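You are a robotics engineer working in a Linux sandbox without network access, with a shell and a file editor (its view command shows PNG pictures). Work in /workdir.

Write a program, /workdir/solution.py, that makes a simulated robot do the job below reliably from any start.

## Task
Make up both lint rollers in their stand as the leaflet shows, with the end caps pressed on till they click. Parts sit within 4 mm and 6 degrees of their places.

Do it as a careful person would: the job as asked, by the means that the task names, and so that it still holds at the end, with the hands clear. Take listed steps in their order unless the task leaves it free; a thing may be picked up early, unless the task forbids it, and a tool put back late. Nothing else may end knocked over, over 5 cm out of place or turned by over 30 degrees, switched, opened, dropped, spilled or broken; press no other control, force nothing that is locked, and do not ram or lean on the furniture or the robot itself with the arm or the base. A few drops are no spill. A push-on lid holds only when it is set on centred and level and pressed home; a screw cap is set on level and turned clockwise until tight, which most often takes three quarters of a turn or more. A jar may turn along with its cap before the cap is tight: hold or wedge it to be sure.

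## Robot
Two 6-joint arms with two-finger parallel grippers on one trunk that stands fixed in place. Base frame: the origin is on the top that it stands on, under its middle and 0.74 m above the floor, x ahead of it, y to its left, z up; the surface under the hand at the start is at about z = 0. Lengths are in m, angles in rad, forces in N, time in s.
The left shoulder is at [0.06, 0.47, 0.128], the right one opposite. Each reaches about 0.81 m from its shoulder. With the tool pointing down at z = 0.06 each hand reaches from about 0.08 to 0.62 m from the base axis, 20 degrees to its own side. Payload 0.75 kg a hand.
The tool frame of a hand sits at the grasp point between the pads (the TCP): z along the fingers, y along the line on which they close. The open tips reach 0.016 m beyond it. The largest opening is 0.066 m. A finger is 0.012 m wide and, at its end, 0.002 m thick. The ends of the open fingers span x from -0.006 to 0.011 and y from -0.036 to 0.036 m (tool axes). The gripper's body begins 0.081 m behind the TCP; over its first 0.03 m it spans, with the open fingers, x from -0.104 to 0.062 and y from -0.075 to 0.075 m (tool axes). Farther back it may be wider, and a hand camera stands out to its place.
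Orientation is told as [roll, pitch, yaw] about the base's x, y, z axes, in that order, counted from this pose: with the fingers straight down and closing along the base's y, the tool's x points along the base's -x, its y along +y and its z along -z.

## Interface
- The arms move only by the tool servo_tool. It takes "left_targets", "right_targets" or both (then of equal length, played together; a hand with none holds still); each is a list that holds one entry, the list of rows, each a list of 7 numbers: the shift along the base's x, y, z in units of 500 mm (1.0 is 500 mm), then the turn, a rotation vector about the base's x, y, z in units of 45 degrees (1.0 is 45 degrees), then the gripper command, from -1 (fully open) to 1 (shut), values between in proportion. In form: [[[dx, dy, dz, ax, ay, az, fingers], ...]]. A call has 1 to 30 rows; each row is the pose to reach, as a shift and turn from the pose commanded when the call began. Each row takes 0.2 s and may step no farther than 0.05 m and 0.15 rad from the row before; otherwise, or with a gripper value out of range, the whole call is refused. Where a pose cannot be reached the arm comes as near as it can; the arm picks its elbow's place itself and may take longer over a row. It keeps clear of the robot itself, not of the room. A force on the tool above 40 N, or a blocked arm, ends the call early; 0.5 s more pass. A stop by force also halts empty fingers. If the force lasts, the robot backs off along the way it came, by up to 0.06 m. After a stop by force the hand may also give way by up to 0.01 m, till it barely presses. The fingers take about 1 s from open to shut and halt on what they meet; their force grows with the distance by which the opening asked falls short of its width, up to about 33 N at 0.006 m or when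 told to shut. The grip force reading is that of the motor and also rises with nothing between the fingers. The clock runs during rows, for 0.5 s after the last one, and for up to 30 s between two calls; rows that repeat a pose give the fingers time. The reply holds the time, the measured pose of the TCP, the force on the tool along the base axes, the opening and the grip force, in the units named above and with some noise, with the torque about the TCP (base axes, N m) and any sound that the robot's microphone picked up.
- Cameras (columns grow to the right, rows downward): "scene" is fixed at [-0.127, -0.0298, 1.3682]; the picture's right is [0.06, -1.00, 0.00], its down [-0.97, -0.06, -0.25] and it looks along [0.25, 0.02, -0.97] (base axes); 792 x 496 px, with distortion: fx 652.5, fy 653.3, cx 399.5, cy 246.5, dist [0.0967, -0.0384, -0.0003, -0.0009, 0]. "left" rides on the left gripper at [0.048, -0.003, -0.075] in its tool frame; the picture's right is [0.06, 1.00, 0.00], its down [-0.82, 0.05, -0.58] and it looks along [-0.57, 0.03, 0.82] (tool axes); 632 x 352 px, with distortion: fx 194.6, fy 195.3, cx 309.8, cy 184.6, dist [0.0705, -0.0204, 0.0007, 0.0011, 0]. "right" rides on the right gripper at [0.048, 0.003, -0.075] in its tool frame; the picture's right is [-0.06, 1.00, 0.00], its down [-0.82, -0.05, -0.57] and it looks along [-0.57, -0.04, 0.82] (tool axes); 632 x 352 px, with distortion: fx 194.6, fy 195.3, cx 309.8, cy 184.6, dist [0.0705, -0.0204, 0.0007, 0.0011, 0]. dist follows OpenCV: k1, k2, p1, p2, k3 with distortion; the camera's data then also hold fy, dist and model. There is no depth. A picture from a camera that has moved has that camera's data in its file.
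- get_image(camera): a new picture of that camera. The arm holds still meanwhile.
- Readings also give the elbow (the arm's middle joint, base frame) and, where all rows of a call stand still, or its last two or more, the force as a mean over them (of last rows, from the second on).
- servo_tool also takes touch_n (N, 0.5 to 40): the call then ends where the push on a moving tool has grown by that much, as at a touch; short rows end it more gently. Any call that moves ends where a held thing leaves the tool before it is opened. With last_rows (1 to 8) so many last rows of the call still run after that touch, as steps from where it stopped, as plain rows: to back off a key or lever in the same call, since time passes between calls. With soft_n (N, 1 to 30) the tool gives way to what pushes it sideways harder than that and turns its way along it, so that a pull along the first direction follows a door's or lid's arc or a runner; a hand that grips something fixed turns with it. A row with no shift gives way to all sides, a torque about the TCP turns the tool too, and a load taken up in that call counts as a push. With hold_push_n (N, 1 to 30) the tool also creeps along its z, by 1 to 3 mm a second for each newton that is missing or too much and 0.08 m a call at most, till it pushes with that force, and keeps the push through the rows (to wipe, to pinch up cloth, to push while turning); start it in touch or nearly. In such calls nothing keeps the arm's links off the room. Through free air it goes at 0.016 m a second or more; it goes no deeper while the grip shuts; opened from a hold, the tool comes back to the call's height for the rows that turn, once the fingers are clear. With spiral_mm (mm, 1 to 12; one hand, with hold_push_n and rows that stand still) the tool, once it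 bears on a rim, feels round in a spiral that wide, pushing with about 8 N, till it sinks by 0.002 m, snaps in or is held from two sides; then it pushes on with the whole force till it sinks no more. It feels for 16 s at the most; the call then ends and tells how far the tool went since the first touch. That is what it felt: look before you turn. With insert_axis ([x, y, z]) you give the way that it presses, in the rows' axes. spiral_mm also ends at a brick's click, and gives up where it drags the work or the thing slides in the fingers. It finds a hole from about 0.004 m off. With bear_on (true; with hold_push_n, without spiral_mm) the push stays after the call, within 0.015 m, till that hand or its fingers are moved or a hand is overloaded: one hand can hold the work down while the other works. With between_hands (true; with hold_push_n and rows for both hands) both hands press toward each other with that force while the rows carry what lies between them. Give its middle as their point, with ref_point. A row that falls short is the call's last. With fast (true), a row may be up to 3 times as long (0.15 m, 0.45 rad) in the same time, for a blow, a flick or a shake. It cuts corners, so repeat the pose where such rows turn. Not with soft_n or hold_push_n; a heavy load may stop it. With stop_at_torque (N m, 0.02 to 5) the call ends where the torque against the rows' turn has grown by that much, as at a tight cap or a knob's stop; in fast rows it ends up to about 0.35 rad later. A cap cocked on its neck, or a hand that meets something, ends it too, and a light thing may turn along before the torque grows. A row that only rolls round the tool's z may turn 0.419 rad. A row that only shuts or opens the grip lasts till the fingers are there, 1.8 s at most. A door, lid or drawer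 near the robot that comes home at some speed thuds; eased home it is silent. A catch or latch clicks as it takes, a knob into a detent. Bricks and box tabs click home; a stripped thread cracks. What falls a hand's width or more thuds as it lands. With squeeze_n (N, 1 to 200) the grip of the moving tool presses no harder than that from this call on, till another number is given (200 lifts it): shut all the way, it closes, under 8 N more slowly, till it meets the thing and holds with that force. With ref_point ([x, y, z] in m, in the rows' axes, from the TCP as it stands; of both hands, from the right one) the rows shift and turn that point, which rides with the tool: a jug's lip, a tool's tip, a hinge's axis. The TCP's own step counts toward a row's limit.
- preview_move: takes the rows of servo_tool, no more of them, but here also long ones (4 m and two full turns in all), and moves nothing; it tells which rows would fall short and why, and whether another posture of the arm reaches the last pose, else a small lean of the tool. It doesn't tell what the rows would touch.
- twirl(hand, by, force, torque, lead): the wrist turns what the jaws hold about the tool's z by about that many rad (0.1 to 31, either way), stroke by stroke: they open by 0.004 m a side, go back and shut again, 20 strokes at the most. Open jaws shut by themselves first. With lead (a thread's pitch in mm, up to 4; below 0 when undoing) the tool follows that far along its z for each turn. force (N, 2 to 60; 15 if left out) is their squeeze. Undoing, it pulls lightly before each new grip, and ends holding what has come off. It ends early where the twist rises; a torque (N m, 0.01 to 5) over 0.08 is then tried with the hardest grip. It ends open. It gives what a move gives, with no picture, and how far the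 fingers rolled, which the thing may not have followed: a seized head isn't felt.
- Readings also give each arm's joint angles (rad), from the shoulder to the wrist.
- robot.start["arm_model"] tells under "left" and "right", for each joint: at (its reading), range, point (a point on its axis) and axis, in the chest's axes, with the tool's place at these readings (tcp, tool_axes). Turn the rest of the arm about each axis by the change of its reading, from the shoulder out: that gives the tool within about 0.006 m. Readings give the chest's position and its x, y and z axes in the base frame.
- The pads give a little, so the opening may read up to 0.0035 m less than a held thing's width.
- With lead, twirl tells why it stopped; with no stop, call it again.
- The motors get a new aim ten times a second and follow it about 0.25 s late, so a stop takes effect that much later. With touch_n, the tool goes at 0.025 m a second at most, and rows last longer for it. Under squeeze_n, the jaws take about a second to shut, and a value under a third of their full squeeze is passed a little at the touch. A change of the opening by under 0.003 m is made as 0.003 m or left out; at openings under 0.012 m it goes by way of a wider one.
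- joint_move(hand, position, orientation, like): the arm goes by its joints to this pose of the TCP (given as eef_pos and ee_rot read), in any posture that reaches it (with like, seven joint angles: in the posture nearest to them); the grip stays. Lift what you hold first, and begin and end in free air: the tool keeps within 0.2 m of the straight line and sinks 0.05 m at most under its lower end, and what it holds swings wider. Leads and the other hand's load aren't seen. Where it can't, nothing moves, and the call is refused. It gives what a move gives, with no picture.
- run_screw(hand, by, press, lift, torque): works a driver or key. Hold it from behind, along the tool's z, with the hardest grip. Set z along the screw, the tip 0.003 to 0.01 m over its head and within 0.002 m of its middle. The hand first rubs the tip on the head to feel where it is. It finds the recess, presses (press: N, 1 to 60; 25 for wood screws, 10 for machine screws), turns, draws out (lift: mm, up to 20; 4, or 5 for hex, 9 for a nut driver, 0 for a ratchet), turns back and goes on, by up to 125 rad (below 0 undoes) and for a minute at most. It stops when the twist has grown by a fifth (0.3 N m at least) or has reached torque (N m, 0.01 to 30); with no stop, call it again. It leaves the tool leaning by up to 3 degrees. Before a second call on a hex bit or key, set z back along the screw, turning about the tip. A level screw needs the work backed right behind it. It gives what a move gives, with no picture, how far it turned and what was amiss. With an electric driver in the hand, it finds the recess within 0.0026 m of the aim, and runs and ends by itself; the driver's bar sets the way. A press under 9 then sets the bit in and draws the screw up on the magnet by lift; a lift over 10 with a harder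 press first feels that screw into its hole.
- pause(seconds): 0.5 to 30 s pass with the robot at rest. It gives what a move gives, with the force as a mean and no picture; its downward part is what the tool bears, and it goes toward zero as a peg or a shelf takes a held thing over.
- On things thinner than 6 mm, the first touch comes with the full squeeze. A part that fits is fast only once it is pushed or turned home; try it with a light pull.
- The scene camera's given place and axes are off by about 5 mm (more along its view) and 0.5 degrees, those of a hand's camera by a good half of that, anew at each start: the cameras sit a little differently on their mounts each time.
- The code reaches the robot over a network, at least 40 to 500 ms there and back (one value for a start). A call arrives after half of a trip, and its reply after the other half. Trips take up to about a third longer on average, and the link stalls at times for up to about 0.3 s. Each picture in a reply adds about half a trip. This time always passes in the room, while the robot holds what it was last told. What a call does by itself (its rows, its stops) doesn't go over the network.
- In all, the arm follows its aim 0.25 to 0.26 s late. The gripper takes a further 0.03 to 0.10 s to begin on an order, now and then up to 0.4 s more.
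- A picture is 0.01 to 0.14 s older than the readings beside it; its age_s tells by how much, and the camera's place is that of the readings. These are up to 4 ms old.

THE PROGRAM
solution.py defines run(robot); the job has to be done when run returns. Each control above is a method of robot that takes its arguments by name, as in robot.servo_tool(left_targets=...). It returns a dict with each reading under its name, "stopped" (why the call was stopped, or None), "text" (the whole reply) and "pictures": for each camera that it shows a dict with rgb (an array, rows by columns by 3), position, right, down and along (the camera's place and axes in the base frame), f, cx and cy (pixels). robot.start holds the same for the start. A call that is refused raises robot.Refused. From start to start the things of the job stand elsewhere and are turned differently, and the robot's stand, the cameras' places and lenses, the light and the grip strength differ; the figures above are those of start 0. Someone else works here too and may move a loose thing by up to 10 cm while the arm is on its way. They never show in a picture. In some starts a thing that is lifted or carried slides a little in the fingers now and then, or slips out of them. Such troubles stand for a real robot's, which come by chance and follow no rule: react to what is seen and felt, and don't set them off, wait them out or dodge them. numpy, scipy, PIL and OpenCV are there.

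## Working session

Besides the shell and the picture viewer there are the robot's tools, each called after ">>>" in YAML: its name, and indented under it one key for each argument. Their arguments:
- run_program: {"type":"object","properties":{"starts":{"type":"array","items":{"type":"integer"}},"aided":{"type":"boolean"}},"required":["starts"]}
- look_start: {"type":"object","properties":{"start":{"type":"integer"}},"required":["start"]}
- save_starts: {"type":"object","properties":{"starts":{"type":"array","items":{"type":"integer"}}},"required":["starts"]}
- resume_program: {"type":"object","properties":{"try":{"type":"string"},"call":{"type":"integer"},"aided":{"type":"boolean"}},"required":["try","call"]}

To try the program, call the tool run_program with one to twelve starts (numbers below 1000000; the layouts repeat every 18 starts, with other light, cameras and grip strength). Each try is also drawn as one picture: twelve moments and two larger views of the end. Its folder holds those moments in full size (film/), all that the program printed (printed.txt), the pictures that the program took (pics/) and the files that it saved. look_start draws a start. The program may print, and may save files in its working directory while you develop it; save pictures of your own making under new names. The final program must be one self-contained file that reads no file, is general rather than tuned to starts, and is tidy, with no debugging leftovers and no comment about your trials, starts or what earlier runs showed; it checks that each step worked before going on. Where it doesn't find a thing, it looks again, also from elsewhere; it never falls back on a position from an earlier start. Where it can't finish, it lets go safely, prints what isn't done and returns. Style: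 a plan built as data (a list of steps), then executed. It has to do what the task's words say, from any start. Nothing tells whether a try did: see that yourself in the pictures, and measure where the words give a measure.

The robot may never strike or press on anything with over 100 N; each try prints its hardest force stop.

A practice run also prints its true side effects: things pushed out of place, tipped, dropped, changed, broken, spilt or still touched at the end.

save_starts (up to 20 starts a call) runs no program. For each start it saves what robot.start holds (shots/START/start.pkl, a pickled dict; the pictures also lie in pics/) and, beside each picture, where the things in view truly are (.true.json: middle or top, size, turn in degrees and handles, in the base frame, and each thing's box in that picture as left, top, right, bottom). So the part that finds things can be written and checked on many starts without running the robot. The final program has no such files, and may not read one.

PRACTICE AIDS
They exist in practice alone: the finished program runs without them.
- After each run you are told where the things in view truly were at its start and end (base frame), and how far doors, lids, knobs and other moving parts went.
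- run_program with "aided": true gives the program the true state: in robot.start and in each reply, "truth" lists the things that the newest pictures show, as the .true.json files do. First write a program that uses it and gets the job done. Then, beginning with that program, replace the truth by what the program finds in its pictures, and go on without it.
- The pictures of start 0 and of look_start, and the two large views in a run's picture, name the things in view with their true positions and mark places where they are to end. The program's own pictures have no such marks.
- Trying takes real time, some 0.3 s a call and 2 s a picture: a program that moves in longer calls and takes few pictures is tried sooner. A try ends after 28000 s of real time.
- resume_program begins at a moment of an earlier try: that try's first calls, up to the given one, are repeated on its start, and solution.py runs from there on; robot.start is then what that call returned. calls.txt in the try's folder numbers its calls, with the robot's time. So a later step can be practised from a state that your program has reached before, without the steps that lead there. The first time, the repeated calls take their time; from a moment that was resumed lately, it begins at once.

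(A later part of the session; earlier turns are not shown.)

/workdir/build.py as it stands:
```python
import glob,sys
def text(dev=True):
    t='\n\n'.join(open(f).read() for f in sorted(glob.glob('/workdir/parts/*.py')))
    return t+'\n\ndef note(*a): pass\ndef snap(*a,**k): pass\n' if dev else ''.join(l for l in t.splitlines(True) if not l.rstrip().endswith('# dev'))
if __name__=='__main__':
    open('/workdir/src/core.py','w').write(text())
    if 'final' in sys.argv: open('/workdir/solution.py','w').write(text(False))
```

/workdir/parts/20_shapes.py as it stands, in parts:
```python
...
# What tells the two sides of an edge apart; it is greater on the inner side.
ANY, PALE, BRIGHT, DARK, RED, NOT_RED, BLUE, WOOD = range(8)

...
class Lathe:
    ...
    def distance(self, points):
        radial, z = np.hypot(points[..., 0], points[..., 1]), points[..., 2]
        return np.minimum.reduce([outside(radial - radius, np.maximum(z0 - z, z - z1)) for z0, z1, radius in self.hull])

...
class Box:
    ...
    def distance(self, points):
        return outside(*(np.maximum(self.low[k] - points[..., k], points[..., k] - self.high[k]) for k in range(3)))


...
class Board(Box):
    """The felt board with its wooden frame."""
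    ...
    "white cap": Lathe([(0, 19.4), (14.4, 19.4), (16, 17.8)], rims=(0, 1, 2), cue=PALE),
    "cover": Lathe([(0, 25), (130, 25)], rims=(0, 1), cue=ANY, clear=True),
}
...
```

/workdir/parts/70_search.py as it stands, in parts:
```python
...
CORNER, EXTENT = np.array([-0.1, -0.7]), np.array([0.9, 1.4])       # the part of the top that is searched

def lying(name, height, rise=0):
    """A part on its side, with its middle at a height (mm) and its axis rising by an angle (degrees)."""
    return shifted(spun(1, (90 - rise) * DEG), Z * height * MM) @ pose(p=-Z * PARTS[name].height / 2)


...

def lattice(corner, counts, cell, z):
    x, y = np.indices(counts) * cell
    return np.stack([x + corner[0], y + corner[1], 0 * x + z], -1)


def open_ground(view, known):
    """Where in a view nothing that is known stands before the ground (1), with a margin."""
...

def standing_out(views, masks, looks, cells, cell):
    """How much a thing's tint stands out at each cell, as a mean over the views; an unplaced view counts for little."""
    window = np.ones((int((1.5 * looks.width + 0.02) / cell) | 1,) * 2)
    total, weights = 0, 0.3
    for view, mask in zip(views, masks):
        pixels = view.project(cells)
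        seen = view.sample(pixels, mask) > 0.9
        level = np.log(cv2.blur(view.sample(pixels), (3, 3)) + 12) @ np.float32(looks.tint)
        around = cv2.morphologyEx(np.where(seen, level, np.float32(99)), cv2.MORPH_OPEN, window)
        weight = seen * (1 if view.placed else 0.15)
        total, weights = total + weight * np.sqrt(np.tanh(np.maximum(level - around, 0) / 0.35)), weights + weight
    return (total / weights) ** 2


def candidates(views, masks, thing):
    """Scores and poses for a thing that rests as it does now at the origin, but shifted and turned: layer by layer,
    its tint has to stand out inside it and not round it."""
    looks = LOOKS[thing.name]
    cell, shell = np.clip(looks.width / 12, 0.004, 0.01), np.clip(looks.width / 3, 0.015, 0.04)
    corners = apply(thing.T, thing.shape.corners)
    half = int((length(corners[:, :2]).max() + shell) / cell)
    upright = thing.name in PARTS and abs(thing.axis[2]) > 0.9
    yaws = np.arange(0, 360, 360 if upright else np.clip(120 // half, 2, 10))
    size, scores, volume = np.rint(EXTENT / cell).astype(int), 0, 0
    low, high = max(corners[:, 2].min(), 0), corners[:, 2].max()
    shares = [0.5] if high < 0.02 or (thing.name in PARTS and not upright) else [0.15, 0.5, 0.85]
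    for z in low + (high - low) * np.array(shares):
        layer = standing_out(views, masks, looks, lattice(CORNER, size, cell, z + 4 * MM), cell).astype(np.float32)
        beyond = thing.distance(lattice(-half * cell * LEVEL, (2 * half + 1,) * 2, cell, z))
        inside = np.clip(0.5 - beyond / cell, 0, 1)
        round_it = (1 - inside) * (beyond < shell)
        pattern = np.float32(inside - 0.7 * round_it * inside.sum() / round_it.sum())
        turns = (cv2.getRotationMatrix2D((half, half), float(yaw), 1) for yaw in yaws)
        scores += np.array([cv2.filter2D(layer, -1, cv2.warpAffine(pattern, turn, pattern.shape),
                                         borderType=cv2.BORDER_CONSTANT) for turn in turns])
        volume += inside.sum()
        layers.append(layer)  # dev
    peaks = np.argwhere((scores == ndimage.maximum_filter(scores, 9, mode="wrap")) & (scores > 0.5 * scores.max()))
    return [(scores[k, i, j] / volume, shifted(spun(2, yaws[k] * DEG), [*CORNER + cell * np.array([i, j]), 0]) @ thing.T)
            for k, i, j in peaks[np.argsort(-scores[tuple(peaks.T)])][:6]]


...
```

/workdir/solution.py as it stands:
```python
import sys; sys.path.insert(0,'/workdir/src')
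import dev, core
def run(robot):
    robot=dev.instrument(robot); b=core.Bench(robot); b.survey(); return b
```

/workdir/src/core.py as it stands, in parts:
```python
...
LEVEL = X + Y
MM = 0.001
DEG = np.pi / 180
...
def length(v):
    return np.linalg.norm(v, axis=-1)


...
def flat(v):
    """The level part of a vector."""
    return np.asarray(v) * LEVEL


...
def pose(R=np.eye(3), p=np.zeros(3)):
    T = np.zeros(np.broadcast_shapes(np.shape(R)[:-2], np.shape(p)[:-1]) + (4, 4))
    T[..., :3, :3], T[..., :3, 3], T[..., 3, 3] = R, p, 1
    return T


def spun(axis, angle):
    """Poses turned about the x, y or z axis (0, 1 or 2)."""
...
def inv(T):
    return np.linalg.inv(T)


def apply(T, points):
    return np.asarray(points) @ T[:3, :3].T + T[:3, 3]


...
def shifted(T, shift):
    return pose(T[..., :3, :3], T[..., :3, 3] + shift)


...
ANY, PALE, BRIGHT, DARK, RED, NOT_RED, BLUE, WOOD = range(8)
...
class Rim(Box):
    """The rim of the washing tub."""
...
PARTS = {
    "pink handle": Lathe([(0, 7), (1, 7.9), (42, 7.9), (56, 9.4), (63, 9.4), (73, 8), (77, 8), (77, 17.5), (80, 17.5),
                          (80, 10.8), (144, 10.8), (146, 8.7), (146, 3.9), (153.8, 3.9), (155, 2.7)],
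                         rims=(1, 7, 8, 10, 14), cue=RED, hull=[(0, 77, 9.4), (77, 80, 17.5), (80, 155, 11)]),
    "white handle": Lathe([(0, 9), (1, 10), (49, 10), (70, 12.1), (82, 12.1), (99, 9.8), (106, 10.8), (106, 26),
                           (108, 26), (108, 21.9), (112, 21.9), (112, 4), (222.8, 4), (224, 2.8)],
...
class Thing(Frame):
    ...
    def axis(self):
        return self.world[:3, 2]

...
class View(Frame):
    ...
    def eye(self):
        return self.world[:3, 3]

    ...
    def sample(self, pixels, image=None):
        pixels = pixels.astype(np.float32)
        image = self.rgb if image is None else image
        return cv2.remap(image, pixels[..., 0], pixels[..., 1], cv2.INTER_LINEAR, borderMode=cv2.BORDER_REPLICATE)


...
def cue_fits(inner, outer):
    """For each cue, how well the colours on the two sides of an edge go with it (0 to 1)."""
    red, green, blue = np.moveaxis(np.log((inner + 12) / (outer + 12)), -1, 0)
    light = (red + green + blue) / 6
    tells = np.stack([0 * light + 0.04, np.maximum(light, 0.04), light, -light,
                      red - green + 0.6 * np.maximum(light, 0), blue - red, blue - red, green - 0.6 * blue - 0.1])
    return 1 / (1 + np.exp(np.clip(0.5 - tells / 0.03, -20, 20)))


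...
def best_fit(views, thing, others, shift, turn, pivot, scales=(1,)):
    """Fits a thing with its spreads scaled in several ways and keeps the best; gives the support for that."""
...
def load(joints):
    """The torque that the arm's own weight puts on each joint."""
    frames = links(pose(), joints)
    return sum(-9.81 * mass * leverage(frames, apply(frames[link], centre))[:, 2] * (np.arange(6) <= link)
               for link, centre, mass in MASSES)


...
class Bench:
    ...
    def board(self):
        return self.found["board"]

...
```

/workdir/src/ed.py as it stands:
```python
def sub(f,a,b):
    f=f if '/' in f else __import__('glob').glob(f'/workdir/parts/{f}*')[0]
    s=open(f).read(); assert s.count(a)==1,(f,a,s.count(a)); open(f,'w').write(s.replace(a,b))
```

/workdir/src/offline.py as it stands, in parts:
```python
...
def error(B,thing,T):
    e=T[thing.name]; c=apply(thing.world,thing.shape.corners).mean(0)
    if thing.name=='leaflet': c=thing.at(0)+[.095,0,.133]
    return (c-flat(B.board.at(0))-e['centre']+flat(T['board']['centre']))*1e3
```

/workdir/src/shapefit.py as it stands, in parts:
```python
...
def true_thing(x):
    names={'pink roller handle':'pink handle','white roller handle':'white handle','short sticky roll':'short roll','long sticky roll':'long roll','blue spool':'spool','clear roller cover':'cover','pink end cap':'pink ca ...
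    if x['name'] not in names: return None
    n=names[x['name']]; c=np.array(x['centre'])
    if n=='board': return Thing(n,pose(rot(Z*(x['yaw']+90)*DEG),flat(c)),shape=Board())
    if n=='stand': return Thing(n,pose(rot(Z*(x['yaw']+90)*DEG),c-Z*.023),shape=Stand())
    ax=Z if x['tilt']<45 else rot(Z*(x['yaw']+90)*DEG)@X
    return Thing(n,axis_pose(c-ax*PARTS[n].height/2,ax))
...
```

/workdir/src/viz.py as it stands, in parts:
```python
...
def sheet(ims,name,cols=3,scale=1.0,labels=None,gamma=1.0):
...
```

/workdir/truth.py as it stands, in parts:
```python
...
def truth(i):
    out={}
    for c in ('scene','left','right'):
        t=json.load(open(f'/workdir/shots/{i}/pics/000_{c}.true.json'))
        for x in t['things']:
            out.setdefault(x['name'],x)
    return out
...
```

>>> run_program:
  starts: [25,26,29,30,31,32,33,34,35,40]
  aided: true

```text
start 25: the program ran to its end; ended at 30 s after 32 calls; force stops 0; side effects: none; picture: runs/016_start25/film.png
truly, at the start (base frame, m): pink roller handle middle [0.363, -0.131, 0.03], turned -90.0 degrees; short sticky roll middle [0.562, -0.267, 0.016], turned 91.0 degrees; white roller handle middle [0.367, 0.269, 0.037], turned -90.0 degrees; blue spool middle [0.504, 0.41, 0.059], turned 33.0 degrees; long sticky roll middle [0.378, 0.369, 0.058], turned -34.0 degrees; clear roller cover middle [0.314, -0.211, 0.073], turned -52.0 degrees; pink end cap middle [0.203, 0.129, 0.008], turned 114.0 degrees; white end cap middle [0.213, 0.308, 0.013], turned -6.0 degrees; roller stand middle [0.365, 0.068, 0.031], turned -90.0 degrees; red felt board middle [0.365, 0.068, 0.019], turned -90.0 degrees; lint roller leaflet middle [0.622, 0.091, 0.133], turned -89.0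 degrees
truly, at the end (base frame, m): pink roller handle middle [0.363, -0.131, 0.03], turned -90.0 degrees; short sticky roll middle [0.562, -0.267, 0.016], turned 91.0 degrees; white roller handle middle [0.367, 0.269, 0.037], turned -90.0 degrees; blue spool middle [0.504, 0.41, 0.059], turned 33.0 degrees; long sticky roll middle [0.378, 0.369, 0.058], turned -34.0 degrees; clear roller cover middle [0.314, -0.211, 0.073], turned -52.0 degrees; pink end cap middle [0.203, 0.129, 0.008], turned 114.0 degrees; white end cap middle [0.213, 0.308, 0.013], turned -6.0 degrees; pink t-shirt middle [0.434, -0.456, 0.041], its own corners (two of the hem, then the upper outer ends) [[0.515, -0.459, 0.006], [0.429, -0.479, 0.006], [0.414, -0.374, 0.015], [0.492, -0.515, 0.01]], the middle of its top edge [0.339, -0.402, 0.006], 16% lying open; small washing tub middle [0.44, -0.452, 0.045], turned 90.0 degrees; roller stand middle [0.365, 0.068, 0.031], turned -90.0 degrees; lint roller leaflet middle [0.622, 0.091, 0.133], turned -89.0 degrees; red felt board middle [0.365, 0.068, 0.019], turned -90.0 degrees

start 26: the program ran to its end; ended at 29 s after 33 calls; force stops 0; side effects: none; picture: runs/016_start26/film.png
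truly, at the start (base frame, m): pink roller handle middle [0.312, -0.231, 0.03], turned -90.0 degrees; short sticky roll middle [0.221, -0.112, 0.04], turned 155.0 degrees; white roller handle middle [0.317, 0.169, 0.037], turned -90.0 degrees; blue spool middle [0.228, -0.02, 0.059], turned 96.0 degrees; long sticky roll middle [0.208, 0.061, 0.058], turned 49.0 degrees; clear roller cover middle [0.286, -0.309, 0.073], turned 160.0 degrees; pink end cap middle [0.465, -0.323, 0.013], turned -165.0 degrees; white end cap middle [0.172, -0.043, 0.015], turned -97.0 degrees; roller stand middle [0.315, -0.032, 0.031], turned -90.0 degrees; red felt board middle [0.315, -0.032, 0.019], turned -90.0 degrees; lint roller leaflet middle [0.585, -0.032, 0.133], turned -90.0 degrees; pink t-shirt middle [0.384, -0.556, 0.041], its own corners (two of the hem, then the upper outer ends) [[0.465, -0.56, 0.006], [0.379, -0.579, 0.006], [0.363, -0.474, 0.015], [0.442, -0.615, 0.01]], the middle of its top edge [0.289, -0.503, 0.006], 16% lying open; small washing tub middle [0.39, -0.552, 0.045], turned 90.0 degrees
truly, at the end (base frame, m): pink roller handle middle [0.312, -0.231, 0.03], turned -90.0 degrees; short sticky roll middle [0.221, -0.112, 0.04], turned 155.0 degrees; white roller handle middle [0.317, 0.169, 0.037], turned -90.0 degrees; blue spool middle [0.228, -0.02, 0.059], turned 96.0 degrees; long sticky roll middle [0.208, 0.061, 0.058], turned 49.0 degrees; clear roller cover middle [0.286, -0.309, 0.073], turned 160.0 degrees; pink end cap middle [0.465, -0.323, 0.013], turned -165.0 degrees; white end cap middle [0.172, -0.043, 0.015], turned -97.0 degrees; pink t-shirt middle [0.384, -0.556, 0.041], its own corners (two of the hem, then the upper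 outer ends) [[0.465, -0.56, 0.006], [0.379, -0.579, 0.006], [0.363, -0.474, 0.015], [0.442, -0.615, 0.01]], the middle of its top edge [0.289, -0.503, 0.006], 16% lying open; small washing tub middle [0.39, -0.552, 0.045], turned 90.0 degrees; roller stand middle [0.315, -0.032, 0.031], turned -90.0 degrees; lint roller leaflet middle [0.585, -0.032, 0.133], turned -90.0 degrees; red felt board middle [0.315, -0.032, 0.019], turned -90.0 degrees

start 29: the program ran to its end; ended at 26 s after 32 calls; force stops 0; side effects: none; picture: runs/016_start29/film.png
truly, at the start (base frame, m): pink roller handle middle [0.312, -0.231, 0.03], turned -90.0 degrees; short sticky roll middle [0.424, -0.414, 0.032], turned -68.0 degrees; white roller handle middle [0.317, 0.169, 0.037], turned -90.0 degrees; blue spool middle [0.224, 0.287, 0.059], turned 50.0 degrees; long sticky roll middle [0.151, 0.298, 0.05], turned -47.0 degrees; clear roller cover middle [0.32, -0.414, 0.065], turned -123.0 degrees; pink end cap middle [0.165, -0.13, 0.013], turned 118.0 degrees; white end cap middle [0.4, 0.356, 0.008], turned 153.0 degrees; roller stand middle [0.315, -0.032, 0.031], turned -90.0 degrees; red felt board middle [0.315, -0.032, 0.019], turned -90.0 degrees; lint roller leaflet middle [0.575, 0.001, 0.133], turned -89.0 degrees
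truly, at the end (base frame, m): pink roller handle middle [0.312, -0.231, 0.03], turned -90.0 degrees; short sticky roll middle [0.424, -0.414, 0.032], turned -68.0 degrees; white roller handle middle [0.317, 0.169, 0.037], turned -90.0 degrees; blue spool middle [0.224, 0.287, 0.059], turned 50.0 degrees; long sticky roll middle [0.151, 0.298, 0.05], turned -47.0 degrees; clear roller cover middle [0.32, -0.414, 0.065], turned -123.0 degrees; pink end cap middle [0.165, -0.13, 0.013], turned 118.0 degrees; white end cap middle [0.4, 0.356, 0.008], turned 153.0 degrees; pink t-shirt middle [0.384, -0.556, 0.041], its own corners (two of the hem, then the upper outer ends) [[0.465, -0.56, 0.006], [0.379, -0.579, 0.006], [0.363, -0.474, 0.015], [0.442, -0.615, 0.01]], the middle of its top edge [0.289, -0.503, 0.006], 16% lying open; small washing tub middle [0.39, -0.552, 0.045], turned 90.0 degrees; roller stand middle [0.315, -0.032, 0.031], turned -90.0 degrees; red felt board middle [0.315, -0.032, 0.019], turned -90.0 degrees; lint roller leaflet middle [0.575, 0.001, 0.133], turned -89.0 degrees

start 30: the program ran to its end; ended at 27 s after 32 calls; force stops 0; side effects: none; picture: runs/016_start30/film.png
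truly, at the start (base frame, m): pink roller handle middle [0.312, -0.181, 0.03], turned -90.0 degrees; short sticky roll middle [0.188, -0.191, 0.04], turned 103.0 degrees; white roller handle middle [0.317, 0.219, 0.037], turned -90.0 degrees; blue spool middle [0.278, 0.361, 0.059], turned -147.0 degrees; long sticky roll middle [0.326, 0.283, 0.058], turned -99.0 degrees; clear roller cover middle [0.442, -0.313, 0.073], turned 28.0 degrees; pink end cap middle [0.359, -0.368, 0.008], turned -35.0 degrees; white end cap middle [0.188, 0.051, 0.016], turned -59.0 degrees; roller stand middle [0.315, 0.018, 0.031], turned -90.0 degrees; red felt board middle [0.315, 0.018, 0.019], turned -90.0 degrees; lint roller leaflet middle [0.585, 0.018, 0.133], turned -90.0 degrees; pink t-shirt middle [0.384, -0.506, 0.041], its own corners (two of the hem, then the upper outer ends) [[0.465, -0.51, 0.006], [0.379, -0.529, 0.006], [0.363, -0.424, 0.015], [0.442, -0.565, 0.01]], the middle of its top edge [0.289, -0.453, 0.006], 16% lying open; small washing tub middle [0.39, -0.502, 0.045], turned 90.0 degrees
truly, at the end (base frame, m): pink roller handle middle [0.312, -0.181, 0.03], turned -90.0 degrees; short sticky roll middle [0.188, -0.191, 0.04], turned 103.0 degrees; white roller handle middle [0.317, 0.219, 0.037], turned -90.0 degrees; blue spool middle [0.278, 0.361, 0.059], turned -147.0 degrees; long sticky roll middle [0.326, 0.283, 0.058], turned -99.0 degrees; clear roller cover middle [0.442, -0.313, 0.073], turned 28.0 degrees; pink end cap middle [0.359, -0.368, 0.008], turned -35.0 degrees; white end cap middle [0.188, 0.051, 0.016], turned -59.0 degrees; pink t-shirt middle [0.384, -0.506, 0.041], its own corners (two of the hem, then the upper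 outer ends) [[0.465, -0.51, 0.006], [0.379, -0.529, 0.006], [0.363, -0.424, 0.015], [0.442, -0.565, 0.01]], the middle of its top edge [0.289, -0.453, 0.006], 16% lying open; small washing tub middle [0.39, -0.502, 0.045], turned 90.0 degrees; roller stand middle [0.315, 0.018, 0.031], turned -90.0 degrees; lint roller leaflet middle [0.585, 0.018, 0.133], turned -90.0 degrees; red felt board middle [0.315, 0.018, 0.019], turned -90.0 degrees

start 31: the program ran to its end; ended at 40 s after 32 calls; force stops 0; side effects: none; picture: runs/016_start31/film.png
truly, at the start (base frame, m): pink roller handle middle [0.262, -0.231, 0.03], turned -90.0 degrees; short sticky roll middle [0.213, -0.3, 0.04], turned -105.0 degrees; white roller handle middle [0.267, 0.169, 0.037], turned -90.0 degrees; blue spool middle [0.306, 0.349, 0.051], turned 164.0 degrees; long sticky roll middle [0.376, 0.305, 0.058], turned 70.0 degrees; clear roller cover middle [0.146, -0.086, 0.073], turned 143.0 degrees; pink end cap middle [0.106, -0.216, 0.008], turned 120.0 degrees; white end cap middle [0.17, 0.281, 0.016], turned 154.0 degrees; roller stand middle [0.265, -0.032, 0.031], turned -90.0 degrees; red felt board middle [0.265, -0.032, 0.019], turned -90.0 degrees; lint roller leaflet middle [0.526, -0.017, 0.133], turned -88.0 degrees
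truly, at the end (base frame, m): pink roller handle middle [0.262, -0.231, 0.03], turned -90.0 degrees; short sticky roll middle [0.213, -0.3, 0.04], turned -105.0 degrees; white roller handle middle [0.267, 0.169, 0.037], turned -90.0 degrees; blue spool middle [0.306, 0.349, 0.051], turned 164.0 degrees; long sticky roll middle [0.376, 0.305, 0.058], turned 70.0 degrees; clear roller cover middle [0.146, -0.086, 0.073], turned 143.0 degrees; pink end cap middle [0.106, -0.216, 0.008], turned 120.0 degrees; white end cap middle [0.17, 0.281, 0.016], turned 154.0 degrees; pink t-shirt middle [0.334, -0.556, 0.041], its own corners (two of the hem, then the upper outer ends) [[0.415, -0.56, 0.006], [0.329, -0.579, 0.006], [0.313, -0.474, 0.015], [0.392, -0.615, 0.01]], the middle of its top edge [0.239, -0.503, 0.006], 16% lying open; small washing tub middle [0.34, -0.552, 0.045], turned 90.0 degrees; lint roller leaflet middle [0.526, -0.017, 0.133], turned -88.0 degrees; roller stand middle [0.265, -0.032, 0.031], turned -90.0 degrees; red felt board middle [0.265, -0.032, 0.019], turned -90.0 degrees

start 32: the program ran to its end; ended at 30 s after 31 calls; force stops 0; side effects: none; picture: runs/016_start32/film.png
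truly, at the start (base frame, m): pink roller handle middle [0.212, -0.181, 0.03], turned -90.0 degrees; short sticky roll middle [0.222, -0.254, 0.04], turned -11.0 degrees; white roller handle middle [0.217, 0.219, 0.037], turned -90.0 degrees; blue spool middle [0.291, 0.309, 0.059], turned -43.0 degrees; long sticky roll middle [0.312, 0.456, 0.02], turned -179.0 degrees; clear roller cover middle [0.1, -0.021, 0.073], turned 11.0 degrees; pink end cap middle [0.34, -0.32, 0.016], turned -179.0 degrees; white end cap middle [0.099, 0.068, 0.016], turned 93.0 degrees; pink t-shirt middle [0.284, -0.506, 0.041], its own corners (two of the hem, then the upper outer ends) [[0.365, -0.51, 0.006], [0.279, -0.529, 0.006], [0.263, -0.424, 0.015], [0.342, -0.565, 0.01]], the middle of its top edge [0.189, -0.453, 0.006], 16% lying open; small washing tub middle [0.29, -0.502, 0.045], turned 90.0 degrees; roller stand middle [0.215, 0.018, 0.031], turned -90.0 degrees; lint roller leaflet middle [0.482, -0.04, 0.133], turned -89.0 degrees; red felt board middle [0.215, 0.018, 0.019], turned -90.0 degrees
truly, at the end (base frame, m): pink roller handle middle [0.212, -0.181, 0.03], turned -90.0 degrees; short sticky roll middle [0.222, -0.254, 0.04], turned -11.0 degrees; white roller handle middle [0.217, 0.219, 0.037], turned -90.0 degrees; blue spool middle [0.291, 0.309, 0.059], turned -43.0 degrees; long sticky roll middle [0.312, 0.456, 0.02], turned -179.0 degrees; clear roller cover middle [0.1, -0.021, 0.073], turned 11.0 degrees; pink end cap middle [0.34, -0.32, 0.016], turned -179.0 degrees; white end cap middle [0.099, 0.068, 0.016], turned 93.0 degrees; pink t-shirt middle [0.284, -0.506, 0.041], its own corners (two of the hem, then the upper outer ends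) [[0.365, -0.51, 0.006], [0.279, -0.529, 0.006], [0.263, -0.424, 0.015], [0.342, -0.565, 0.01]], the middle of its top edge [0.189, -0.453, 0.006], 16% lying open; small washing tub middle [0.29, -0.502, 0.045], turned 90.0 degrees; lint roller leaflet middle [0.482, -0.04, 0.133], turned -89.0 degrees

start 33: the program ran to its end; ended at 29 s after 32 calls; force stops 0; side effects: none; picture: runs/016_start33/film.png
truly, at the start (base frame, m): pink roller handle middle [0.262, -0.231, 0.03], turned -90.0 degrees; short sticky roll middle [0.273, -0.325, 0.04], turned -19.0 degrees; white roller handle middle [0.267, 0.169, 0.037], turned -90.0 degrees; blue spool middle [0.41, 0.344, 0.051], turned -128.0 degrees; long sticky roll middle [0.126, 0.074, 0.058], turned -155.0 degrees; clear roller cover middle [0.327, -0.413, 0.065], turned -38.0 degrees; pink end cap middle [0.325, -0.315, 0.016], turned 175.0 degrees; white end cap middle [0.421, 0.273, 0.012], turned 128.0 degrees; roller stand middle [0.265, -0.032, 0.031], turned -90.0 degrees; lint roller leaflet middle [0.53, -0.057, 0.133], turned -90.0 degrees; red felt board middle [0.265, -0.032, 0.019], turned -90.0 degrees; pink t-shirt middle [0.334, -0.556, 0.041], its own corners (two of the hem, then the upper outer ends) [[0.415, -0.56, 0.006], [0.329, -0.579, 0.006], [0.313, -0.474, 0.015], [0.392, -0.615, 0.01]], the middle of its top edge [0.239, -0.503, 0.006], 16% lying open; small washing tub middle [0.34, -0.552, 0.045], turned 90.0 degrees
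truly, at the end (base frame, m): pink roller handle middle [0.262, -0.231, 0.03], turned -90.0 degrees; short sticky roll middle [0.273, -0.325, 0.04], turned -19.0 degrees; white roller handle middle [0.267, 0.169, 0.037], turned -90.0 degrees; blue spool middle [0.41, 0.344, 0.051], turned -128.0 degrees; long sticky roll middle [0.126, 0.074, 0.058], turned -155.0 degrees; clear roller cover middle [0.327, -0.413, 0.065], turned -38.0 degrees; pink end cap middle [0.325, -0.315, 0.016], turned 175.0 degrees; white end cap middle [0.421, 0.273, 0.012], turned 128.0 degrees; pink t-shirt middle [0.334, -0.556, 0.041], its own corners (two of the hem, then the upper outer ends) [[0.415, -0.56, 0.006], [0.329, -0.579, 0.006], [0.313, -0.474, 0.015], [0.392, -0.615, 0.01]], the middle of its top edge [0.239, -0.503, 0.006], 16% lying open; small washing tub middle [0.34, -0.552, 0.045], turned 90.0 degrees; lint roller leaflet middle [0.53, -0.057, 0.133], turned -90.0 degrees; roller stand middle [0.265, -0.032, 0.031], turned -90.0 degrees; red felt board middle [0.265, -0.032, 0.019], turned -90.0 degrees

start 34: the program ran to its end; ended at 31 s after 32 calls; force stops 0; side effects: none; picture: runs/016_start34/film.png
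truly, at the start (base frame, m): pink roller handle middle [0.363, -0.181, 0.03], turned -90.0 degrees; short sticky roll middle [0.347, -0.313, 0.04], turned 178.0 degrees; white roller handle middle [0.367, 0.219, 0.037], turned -90.0 degrees; blue spool middle [0.273, 0.122, 0.059], turned -109.0 degrees; long sticky roll middle [0.146, 0.027, 0.019], turned -84.0 degrees; clear roller cover middle [0.246, -0.223, 0.073], turned -177.0 degrees; pink end cap middle [0.255, -0.079, 0.016], turned -72.0 degrees; white end cap middle [0.41, 0.328, 0.016], turned 138.0 degrees; roller stand middle [0.365, 0.018, 0.031], turned -90.0 degrees; red felt board middle [0.365, 0.018, 0.019], turned -90.0 degrees; lint roller leaflet middle [0.626, 0.025, 0.133], turned -88.0 degrees
truly, at the end (base frame, m): pink roller handle middle [0.363, -0.181, 0.03], turned -90.0 degrees; short sticky roll middle [0.347, -0.313, 0.04], turned 178.0 degrees; white roller handle middle [0.367, 0.219, 0.037], turned -90.0 degrees; blue spool middle [0.273, 0.122, 0.059], turned -109.0 degrees; long sticky roll middle [0.146, 0.027, 0.019], turned -84.0 degrees; clear roller cover middle [0.246, -0.223, 0.073], turned -177.0 degrees; pink end cap middle [0.255, -0.079, 0.016], turned -72.0 degrees; white end cap middle [0.41, 0.328, 0.016], turned 138.0 degrees; pink t-shirt middle [0.434, -0.506, 0.041], its own corners (two of the hem, then the upper outer ends) [[0.515, -0.509, 0.006], [0.429, -0.529, 0.006], [0.414, -0.424, 0.015], [0.492, -0.565, 0.01]], the middle of its top edge [0.339, -0.452, 0.006], 16% lying open; small washing tub middle [0.44, -0.502, 0.045], turned 90.0 degrees; roller stand middle [0.365, 0.018, 0.031], turned -90.0 degrees; red felt board middle [0.365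, 0.018, 0.019], turned -90.0 degrees

start 35: the program ran to its end; ended at 34 s after 32 calls; force stops 0; side effects: none; picture: runs/016_start35/film.png
truly, at the start (base frame, m): pink roller handle middle [0.262, -0.181, 0.03], turned -90.0 degrees; short sticky roll middle [0.26, -0.281, 0.04], turned 104.0 degrees; white roller handle middle [0.267, 0.219, 0.037], turned -90.0 degrees; blue spool middle [0.222, 0.346, 0.059], turned 152.0 degrees; long sticky roll middle [0.141, 0.083, 0.058], turned 114.0 degrees; clear roller cover middle [0.278, -0.37, 0.065], turned 111.0 degrees; pink end cap middle [0.141, -0.191, 0.016], turned 0.0 degrees; white end cap middle [0.306, 0.328, 0.016], turned 59.0 degrees; roller stand middle [0.265, 0.018, 0.031], turned -90.0 degrees; red felt board middle [0.265, 0.018, 0.019], turned -90.0 degrees; lint roller leaflet middle [0.535, 0.018, 0.133], turned -90.0 degrees; pink t-shirt middle [0.334, -0.506, 0.041], its own corners (two of the hem, then the upper outer ends) [[0.415, -0.51, 0.006], [0.329, -0.529, 0.006], [0.313, -0.424, 0.015], [0.392, -0.565, 0.01]], the middle of its top edge [0.239, -0.453, 0.006], 16% lying open; small washing tub middle [0.34, -0.502, 0.045], turned 90.0 degrees
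truly, at the end (base frame, m): pink roller handle middle [0.262, -0.181, 0.03], turned -90.0 degrees; short sticky roll middle [0.26, -0.281, 0.04], turned 104.0 degrees; white roller handle middle [0.267, 0.219, 0.037], turned -90.0 degrees; blue spool middle [0.222, 0.346, 0.059], turned 152.0 degrees; long sticky roll middle [0.141, 0.083, 0.058], turned 114.0 degrees; clear roller cover middle [0.278, -0.37, 0.065], turned 111.0 degrees; pink end cap middle [0.141, -0.191, 0.016], turned 0.0 degrees; white end cap middle [0.306, 0.328, 0.016], turned 59.0 degrees; pink t-shirt middle [0.334, -0.506, 0.041], its own corners (two of the hem, then the upper outer ends) [[0.415, -0.51, 0.006], [0.329, -0.529, 0.006], [0.313, -0.424, 0.015], [0.392, -0.565, 0.01]], the middle of its top edge [0.239, -0.453, 0.006], 16% lying open; small washing tub middle [0.34, -0.502, 0.045], turned 90.0 degrees; lint roller leaflet middle [0.535, 0.018, 0.133], turned -90.0 degrees; roller stand middle [0.265, 0.018, 0.031], turned -90.0 degrees

start 40: the program ran to its end; ended at 32 s after 32 calls; force stops 0; side effects: none; picture: runs/016_start40/film.png
truly, at the start (base frame, m): pink roller handle middle [0.362, -0.131, 0.03], turned -90.0 degrees; short sticky roll middle [0.28, 0.106, 0.04], turned -70.0 degrees; white roller handle middle [0.367, 0.269, 0.037], turned -90.0 degrees; blue spool middle [0.352, 0.393, 0.059], turned -144.0 degrees; long sticky roll middle [0.45, 0.373, 0.058], turned 137.0 degrees; clear roller cover middle [0.131, -0.176, 0.025], turned -86.0 degrees; pink end cap middle [0.427, -0.253, 0.016], turned -171.0 degrees; white end cap middle [0.201, 0.305, 0.008], turned -40.0 degrees; roller stand middle [0.365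, 0.068, 0.031], turned -90.0 degrees; red felt board middle [0.365, 0.068, 0.019], turned -90.0 degrees; lint roller leaflet middle [0.627, 0.111, 0.133], turned -91.0 degrees
truly, at the end (base frame, m): pink roller handle middle [0.362, -0.131, 0.03], turned -90.0 degrees; short sticky roll middle [0.28, 0.106, 0.04], turned -70.0 degrees; white roller handle middle [0.367, 0.269, 0.037], turned -90.0 degrees; blue spool middle [0.352, 0.393, 0.059], turned -144.0 degrees; long sticky roll middle [0.45, 0.373, 0.058], turned 137.0 degrees; clear roller cover middle [0.131, -0.176, 0.025], turned -86.0 degrees; pink end cap middle [0.427, -0.253, 0.016], turned -171.0 degrees; white end cap middle [0.201, 0.305, 0.008], turned -40.0 degrees; pink t-shirt middle [0.434, -0.456, 0.041], its own corners (two of the hem, then the upper outer ends) [[0.515, -0.46, 0.006], [0.429, -0.479, 0.006], [0.413, -0.374, 0.015], [0.492, -0.515, 0.01]], the middle of its top edge [0.339, -0.403, 0.006], 16% lying open; small washing tub middle [0.44, -0.452, 0.045], turned 90.0 degrees; roller stand middle [0.365, 0.068, 0.031], turned -90.0 degrees; lint roller leaflet middle [0.627, 0.111, 0.133], turned -91.0 degrees; red felt board middle [0.365, 0.068, 0.019], turned -90.0 degrees
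```

```bash
cd /workdir
python3 - <<'E'
import sys,re; sys.path.insert(0,'src')
from ed import sub
s=open('parts/70_search.py').read()
a=s.index('def lying'); b=s.index('def lattice')
s=s[:a]+'''# A way for a thing to rest: its pose at the origin; the mix of the logarithms of red, green and blue in which it then
# stands out from what is round it; the width of what stands out, and heights at which it does.
Rest = namedtuple("Rest", "pose tint width heights")
WHITE, PINK, AZURE, HAZE, HOLE = (0.5, 0.5, 0), (1.6, -1.2, 0.4), (-1, 0, 1), (-1.5, 0, 2.5), (0, -0.2, -0.3)


def standing(name, tint, *shares):
    return Rest(pose(), tint, 2 * PARTS[name].radius, np.multiply(shares, PARTS[name].height))


def lying(name, tint, height=None, rise=0):
    """On its side, with its middle at a height and its axis rising by an angle (degrees)."""
    shape = PARTS[name]
    T = shifted(spun(1, (90 - rise) * DEG), Z * (height or shape.radius)) @ pose(p=-Z * shape.height / 2)
    return Rest(T, tint, 2 * shape.radius, [height or shape.radius])


RESTS = {
    "board": [Rest(pose(), (1, -1, 0), 0.28, [0.003])],
    "stand": [Rest(pose(), (-1, 1, 0), 0.085, [0.006, 0.023, 0.04])],
    "leaflet": [Rest(spun(1, 29.3 * DEG), WHITE, 0.25, [0.02, 0.13, 0.25])],
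    "tub": [Rest(pose(), WHITE, Rim.width, [0.085])],
    "spool": [standing("spool", AZURE, 0.2, 0.6, 0.97), lying("spool", AZURE)],
    "pink handle": [lying("pink handle", PINK, *way) for way in ((0.022, 0), (0.0174, 7), (0.0176, -6))],
    "pink cap": [standing("pink cap", PINK, 0.6), lying("pink cap", PINK)],
    "white handle": [lying("white handle", WHITE, *way) for way in ((0.0295, 0), (0.027, 8.5), (0.0245, -11))],
    "long roll": [standing("long roll", HOLE, 0.98), lying("long roll", WHITE)],
    "short roll": [standing("short roll", HOLE, 0.97), lying("short roll", WHITE)],
    "white cap": [standing("white cap", (1, 0.5, -0.5), 0.6), lying("white cap", WHITE)],
    "cover": [standing("cover", HAZE, 0.3, 0.65, 0.98), lying("cover", HAZE)],
}


'''+s[b:]
s=s[:s.index('def candidates')]+'''def candidates(views, masks, name, rest):
    """Scores and poses for a thing that rests in one way: layer by layer, its tint has to stand out inside it and
    not round it."""
    thing, cell = Thing(name, rest.pose), np.clip(rest.width / 14, 0.004, 0.01)
    half = int(length(flat(apply(thing.T, thing.shape.corners))).max() / cell) + 4
    yaws = np.arange(0.0, 360, 360 if name in PARTS and thing.axis[2] > 0.9 else np.clip(150 // half, 3, 10))
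    turns = [cv2.getRotationMatrix2D((half, half), yaw, 1) for yaw in yaws]
    scores = 0
    for z in rest.heights:
        layer = standing_out(views, masks, rest, lattice(CORNER, (EXTENT / cell).astype(int), cell, z + 4 * MM), cell)
        beyond = thing.distance(lattice(-half * cell * LEVEL, (2 * half + 1,) * 2, cell, z)) / cell
        inside = np.clip(0.5 - beyond, 0, 1)
        round_it = (1 - inside) * (beyond < 4)
        pattern = (inside / inside.sum() - 0.7 * round_it / round_it.sum()) / len(rest.heights)
        scores += np.array([cv2.filter2D(np.float32(layer), -1, cv2.warpAffine(pattern, turn, pattern.shape),
                                         borderType=cv2.BORDER_CONSTANT) for turn in turns])
        layers.append(layer); del layers[:-9]  # dev
    peaks = np.argwhere((scores == ndimage.maximum_filter(scores, 9, mode="wrap")) & (scores > 0.6 * scores.max()))
    return [(scores[k, i, j], shifted(spun(2, yaws[k] * DEG), [*CORNER + np.multiply(cell, (i, j)), 0]) @ rest.pose)
            for k, i, j in peaks[np.argsort(-scores[tuple(peaks.T)])][:6]]


layers = []  # dev


def tinted(views, thing, tint, others):
    """How much more of a tint there is just inside a thing's outline than just outside it (-1 to 1)."""
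    steps = [[0]]
    for outline in (Outline(view, thing, others) for view in views):
        if len(outline.local):
            inner, outer = (outline.view.sample(outline.pixels[:, None] + outline.across[:, None] * side * [[2], [3], [4]]).mean(1) for side in (-1, 1))
            steps.append((np.log((inner + 12) / (outer + 12)) @ tint)[outline.cue != ANY])
    return np.tanh(np.concatenate(steps) / 0.1).mean()


def locate(views, name, known, board):
    masks = [open_ground(view, known) for view in views]
    placed, results = [view for view in views if view.placed], []
    for rest in RESTS[name]:
        for score, start in candidates(views, masks, name, rest):
            thing = Thing(name, start)
            pivot = thing.shape.corners.mean(0)
            if board and board.distance(flat(apply(start, pivot))) < 0:
                thing.T = shifted(start, Z * Board.height)
            share, count = best_fit(placed, thing, known, LEVEL * 4 * MM, Z * 0.004 / length(thing.shape.corners - pivot).max(), pivot, (1,) if name in PARTS else (1, 3))
            results.append((score, share, count, tinted(placed, thing, rest.tint, known), thing))
    results.sort(key=lambda result: -result[1])
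    locate.results = results  # dev
    return results[0][-1]
'''
s=s.replace('masks, looks, cells, cell','masks, rest, cells, cell').replace('looks.width','rest.width').replace('looks.tint','rest.tint')
open('parts/70_search.py','w').write(s)
sub('20','cue=ANY, clear=True','cue=HAZY, clear=True')
sub('20','BLUE, WOOD = range(8)','BLUE, HAZY, WOOD = range(9)')
sub('30','blue - red, blue - red, green','blue - red, blue - red, 0 * light + 0.04, green')
E
python3 build.py
cat > t34.py <<'E'
import sys,time; sys.path.insert(0,'/workdir/src')
from offline import *; import viz
from multiprocessing import Pool
cv2.setNumThreads(1)
def right(B,th,T):
    e=error(B,th,T); k=true_thing(T[th.name])
    if length(e[:2])>(20 if th.name in('tub','leaflet') else 7): return False
    if th.name=='stand': return th.T[0,0]>.99
    if th.name in PARTS: return (k.axis@th.axis if 'handle' in th.name else abs(k.axis@th.axis))>(.998 if 'handle' in th.name else .85)
    return True
def one(run):
    t=time.process_time(); B,V,T=placed(run); out={}
    for name in list(RESTS)[1:]:
        th=locate(V,name,B.things,B.board); R=locate.results
        good=[r for r in R if right(B,r[-1],T)]; bad=[r for r in R if not right(B,r[-1],T)]
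        out[name]=([r[:-1] for r in good],[(*r[:-1],length(error(B,r[-1],T))) for r in bad])
        if good: B.found[name]=good[0][-1]
    return run,out,time.process_time()-t
if __name__=='__main__':
    R=Pool(2).map(one,[r.split('/')[-1] for r in sys.argv[1:]],1); pickle.dump(R,open('/tmp/det.pkl','wb'))
E
cat > t36.py <<'E'
import pickle,sys,numpy as np
R=pickle.load(open('/tmp/det.pkl','rb'))
print(' '*14,*['%3s'%r[0][9:] for r in R]); print('cpu',np.mean([r[2] for r in R]))
for name in sys.argv[2:] or R[0][1]:
  for c in map(int,sys.argv[1]):
    m=1 if c==2 else 100
    print('%-12s T'%name,*['%3d'%(m*o[name][0][0][c]) if o[name][0] else '  -' for _,o,_ in R])
    print('%-12s F'%c,*['%3d'%(m*max(x[c] for x in o[name][1]) if c!=2 else o[name][1][0][2]) if o[name][1] else '  -' for _,o,_ in R])
E
export OMP_NUM_THREADS=1 OPENBLAS_NUM_THREADS=1; time python3 t34.py runs/01[456]_*; python3 t36.py 1; python3 t36.py 023 cover
```

```text
                19  20  22  24  27  28  21  23  25  26  29  30  31  32  33  34  35  40
cpu 29.441966023055556
stand        T   -   -   -   -   -   -   -   -   -   -   -   -   -   -   -   -   -   -
1            F  16  24  25  20  18  29  30  25  19  26  26  21  24  26  31  24  28  20
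leaflet      T  65  73  69   -   -  63  75  76  71  75  74  75  78  75  72  70  73  73
1            F  16  18  22  20  21  18  19  25  20  22  28  20  21  27  23  22  27  20
tub          T  64  80  48  61  69  61  57  51  51  58  48  52  54  58  45  57  51  54
1            F  64   -   -   -  45   -  47  41   -  50  37   -   -   -  41  48   -   -
spool        T  72   -  69  83   -   -   -  55  54   -  78   -  70  77  73   -  76  76
1            F  14  30  35  39  32  33  25  29  26  25  24  48  27  30  30  30  30  15
pink handle  T   -   -   -   -   -   -   -   -   -   -   -   -   -   -   -   -   -   -
1            F  28  23  47  31  32  32  30  27  31  27  25  21  23  26  20  20  26  19
pink cap     T  41  57   -   -  54   -  66   -  63  51  37  65  63   -   -   -   -   -
1            F  39  36  56  29  40  41  38  45  47  40  39  34  29  45  39  35  26  38
white handle T   -   -   -   -   -   -   -   -   -   -   -   -   -   -   -   -   -   -
1            F  25  26  41  25  30  33  34  22  22  26  28  22  25  27  23  23  25  26
long roll    T  62   -  66  72  61  75   -  68   -   -  67  69   -  75   -  73  69  71
1            F  29  32  39  30  34  36  27  38  31  27  24  33  40  40  29  37  34  34
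short roll   T   -   -   -   -   -   -   -   -  61   -  62   -   -   -   -   -   -   -
1            F  33  35  40  38  36  35  36  40  31  33  26  31  40  34  36  35  29  35
white cap    T   -  44  53   -  38  39   -   -  44  45  59   -   -   -  46   -   -  59
1            F  30  29  41  31  37  42  36  40  28  32  28  37  35  30  31  31  25  36
cover        T   -   -   -   -  37   -   -  32   -  38  32  34   -   -  33   -   -  32
1            F  29  31  32  30  28  35  34  28  26  26  22  29  24  24  14  29  30  21
                19  20  22  24  27  28  21  23  25  26  29  30  31  32  33  34  35  40
cpu 29.441966023055556
cover        T   -   -   -   -  19   -   -  27   -  17  26  21   -   -  32   -   -  27
0            F  25  29  40  37  39  38  35  34  36  25  31  27  22  31  34  35  38  35
cover        T   -   -   -   - 417   -   - 283   - 460 412 322   -   - 411   -   - 292
2            F 284 119  67 101 367  75  90  49 145  65 130  49 413 226 191  68  62 193
cover        T   -   -   -   -  64   -   -  79   -  88  70  45   -   -  63   -   -  57
3            F  35  43  37  27  22  27  29  36  20  15  26  29  44  47  24  42  38  41
real	4m29.196s
user	8m32.936s
sys	0m17.481s
```

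```bash
cd /workdir && python3 - <<'E'
import sys,re; sys.path.insert(0,'src')
from ed import sub
sub('70','(view.eye[2] - 4 * MM)','(view.eye[2] - Board.height)')
E
python3 build.py; export OMP_NUM_THREADS=1 OPENBLAS_NUM_THREADS=1; time python3 t34.py runs/01[456]_*; python3 t36.py 1; python3 t36.py 023 cover
```

```text
                19  20  22  24  27  28  21  23  25  26  29  30  31  32  33  34  35  40
cpu 31.24654297338889
stand        T   -  72  62  76  71  65  78  64  77  79  68  74  72  76  73  76  67  76
1            F  23  59  55  63  57  58  66  56  66  65  58  63  60  64  62  63  57  65
leaflet      T  15   -   -   -   -  58  75  75  71  75  74  75  78  74  73  70  73  73
1            F  27  18  22  26  20  21  27  25  20  47  28  19  21  27  23  29  26  29
tub          T  64  80  48  61  69  43  57  51  51  58  49  52  53  58  45  57  51  54
1            F  64   -   -   -  46  44  47  42   -  50  37   -   -   -  41  48   -   -
spool        T  72  79  69  84  70  62  76  57  54  68  78  73  70  77  73  67  75  76
1            F  26  29  37  39  29  43  30  37  26  33  30  39  36  38  32  30  31  24
pink handle  T  64  60  54  68  67   -  65  52  55  67  64  61  64  64  61  62  64  62
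1            F  46  42  47  58  55  38  52  46  45  55  55  52  57  51  41  48  52  51
pink cap     T  42  59  54  57  56  53  66  51  63  53  37  65  63  55  64  63  59  60
1            F  37  37  33  39  37  41  45  37  37  42  39  39  34  32  39  34  32  41
white handle T  58  70   -  74  65  59  74  67  70  72  68  68  69  72  70  67  65  67
1            F  37  43  38  27  29  39  50  47  36  44  43  37  41  39  47  47  47  40
long roll    T  62   -  66  73  61  71  78  67   -   -  66  70  72  74  41  73  70  71
1            F  31  33  39  30  34  38  30  38  31  31  26  33  31  40  32  35  26  34
short roll   T   -   -   -   -   -   -   -   -  61  71  62   -   -   -   -   -   -   -
1            F  30  38  48  39  36  38  36  34  31  31  28  28  40  34  32  32  29  33
white cap    T  70  44  52  62  39  39  68  70  44  44  59  60  68  61  46  63  66  59
1            F  32  37  41  27  35  37  35  40  38  34  29  37  39  34  32  35  34  39
cover        T   -  37   -  39  37  38  39  32  39  38   -  34  34  38  32  38  35   -
1            F  29  31  32  25  26  37  33  29  27  26  23  29  22  27  24  28  31  22
                19  20  22  24  27  28  21  23  25  26  29  30  31  32  33  34  35  40
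cpu 31.24654297338889
cover        T   -  36   -  48  33  28  40  40  38  44   -  22  47  37  39  25  31   -
0            F  44  38  42  43  40  37  35  34  36  38  36  27  33  31  35  35  38  35
cover        T   - 373   - 353 418 362 527 281 561 455   - 321 281 290 411 515 384   -
2            F 284 360  67 412 389 100  90  49 145 357 488  49 303 325 413  68  62 608
cover        T   -  93   -  89  65  68  92  79  91  88   -  45  81  74  62  72  64   -
3            F  48  28  37  40  29  47  39  24  23  44  46  26  28  24  25  42  40  41
real	4m45.467s
user	9m4.895s
sys	0m17.973s
```

```bash
cd /workdir && cat >> src/offline.py <<'E'
def true_things(B,T):
    off=B.board.T@inv(true_thing(T['board']).T)
    if off[0,0]<0: off=B.board.T@spun(2,np.pi)@inv(true_thing(T['board']).T)
    th=[t for t in (true_thing(e) for e in T.values()) if t]
    th+=[Thing('tub',pose(p=flat(T['tub']['centre']))),Thing('leaflet',shifted(spun(2,(T['leaflet']['yaw']+90)*DEG)@spun(1,29.3*DEG),flat(T['leaflet']['centre'])-X*.095))]
    for t in th: t.T=off@t.T
    return {t.name:t for t in th}
E
cat > t37.py <<'E'
import sys,time,glob; sys.path.insert(0,'/workdir/src')
from offline import *; import viz
ims=[];lab=[]
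for a in sys.argv[1:]:
    s,name,k=a.split(','); B,V,T=placed(glob.glob(f'runs/01[4-9]_start{s}')[0][5:]); th=true_things(B,T)
    known=[th[n] for n in list(RESTS)[:list(RESTS).index(name)]]+B.body; rest=RESTS[name][int(k)]
    c=candidates(V,[open_ground(v,known) for v in V],name,rest); p=th[name].shape.corners.mean(0)
    print(a,[(round(float(s),2),*np.rint((apply(M,p)-apply(th[name].T,p))[:2]*1e3).tolist(),round(np.arctan2(-M[0,1],M[1,1])/DEG)) for s,M in c])
    for l in core.layers[-len(rest.heights):]:
        im=cv2.resize(np.dstack([np.clip(l*255,0,255).astype(np.uint8)]*3),(467,300)); q=(apply(th[name].T,p)[:2]-CORNER)/.003
        cv2.circle(im,(int(q[1]),int(q[0])),14,(255,0,0),1); ims.append(im[::-1,::-1]); lab.append(a)
viz.sheet(ims,'a',3,labels=lab)
E
python3 t37.py "21,short roll,0" "26,long roll,0" "40,cover,1" 29,cover,0 20,leaflet,0 19,stand,0
```

```text
21,short roll,0 [(0.31, 193.0, -336.0, 0), (0.22, 353.0, 616.0, 0), (0.2, 153.0, -280.0, 0), (0.19, 349.0, 168.0, 0)]
26,long roll,0 [(0.51, 201.0, -752.0, 0)]
40,cover,1 [(0.31, 220.0, -117.0, 14), (0.3, 220.0, -117.0, -164), (0.3, 292.0, -485.0, 0), (0.29, 292.0, -485.0, -178), (0.27, 8.0, -1.0, 7), (0.27, 8.0, -1.0, -178)]
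29,cover,0 [(0.31, -1.0, 5.0, 0), (0.23, -5.0, 73.0, 0)]
20,leaflet,0 [(0.27, 102.0, 92.0, 175), (0.25, 102.0, -45.0, 180), (0.25, 57.0, -7.0, 160), (0.25, -15.0, -289.0, 110), (0.23, -111.0, -479.0, -155), (0.23, -35.0, 1.0, 110)]
19,stand,0 [(0.23, 55.0, -399.0, 91), (0.23, 55.0, -399.0, -87), (0.16, -54.0, 221.0, -122), (0.15, -54.0, 221.0, 56)]
```

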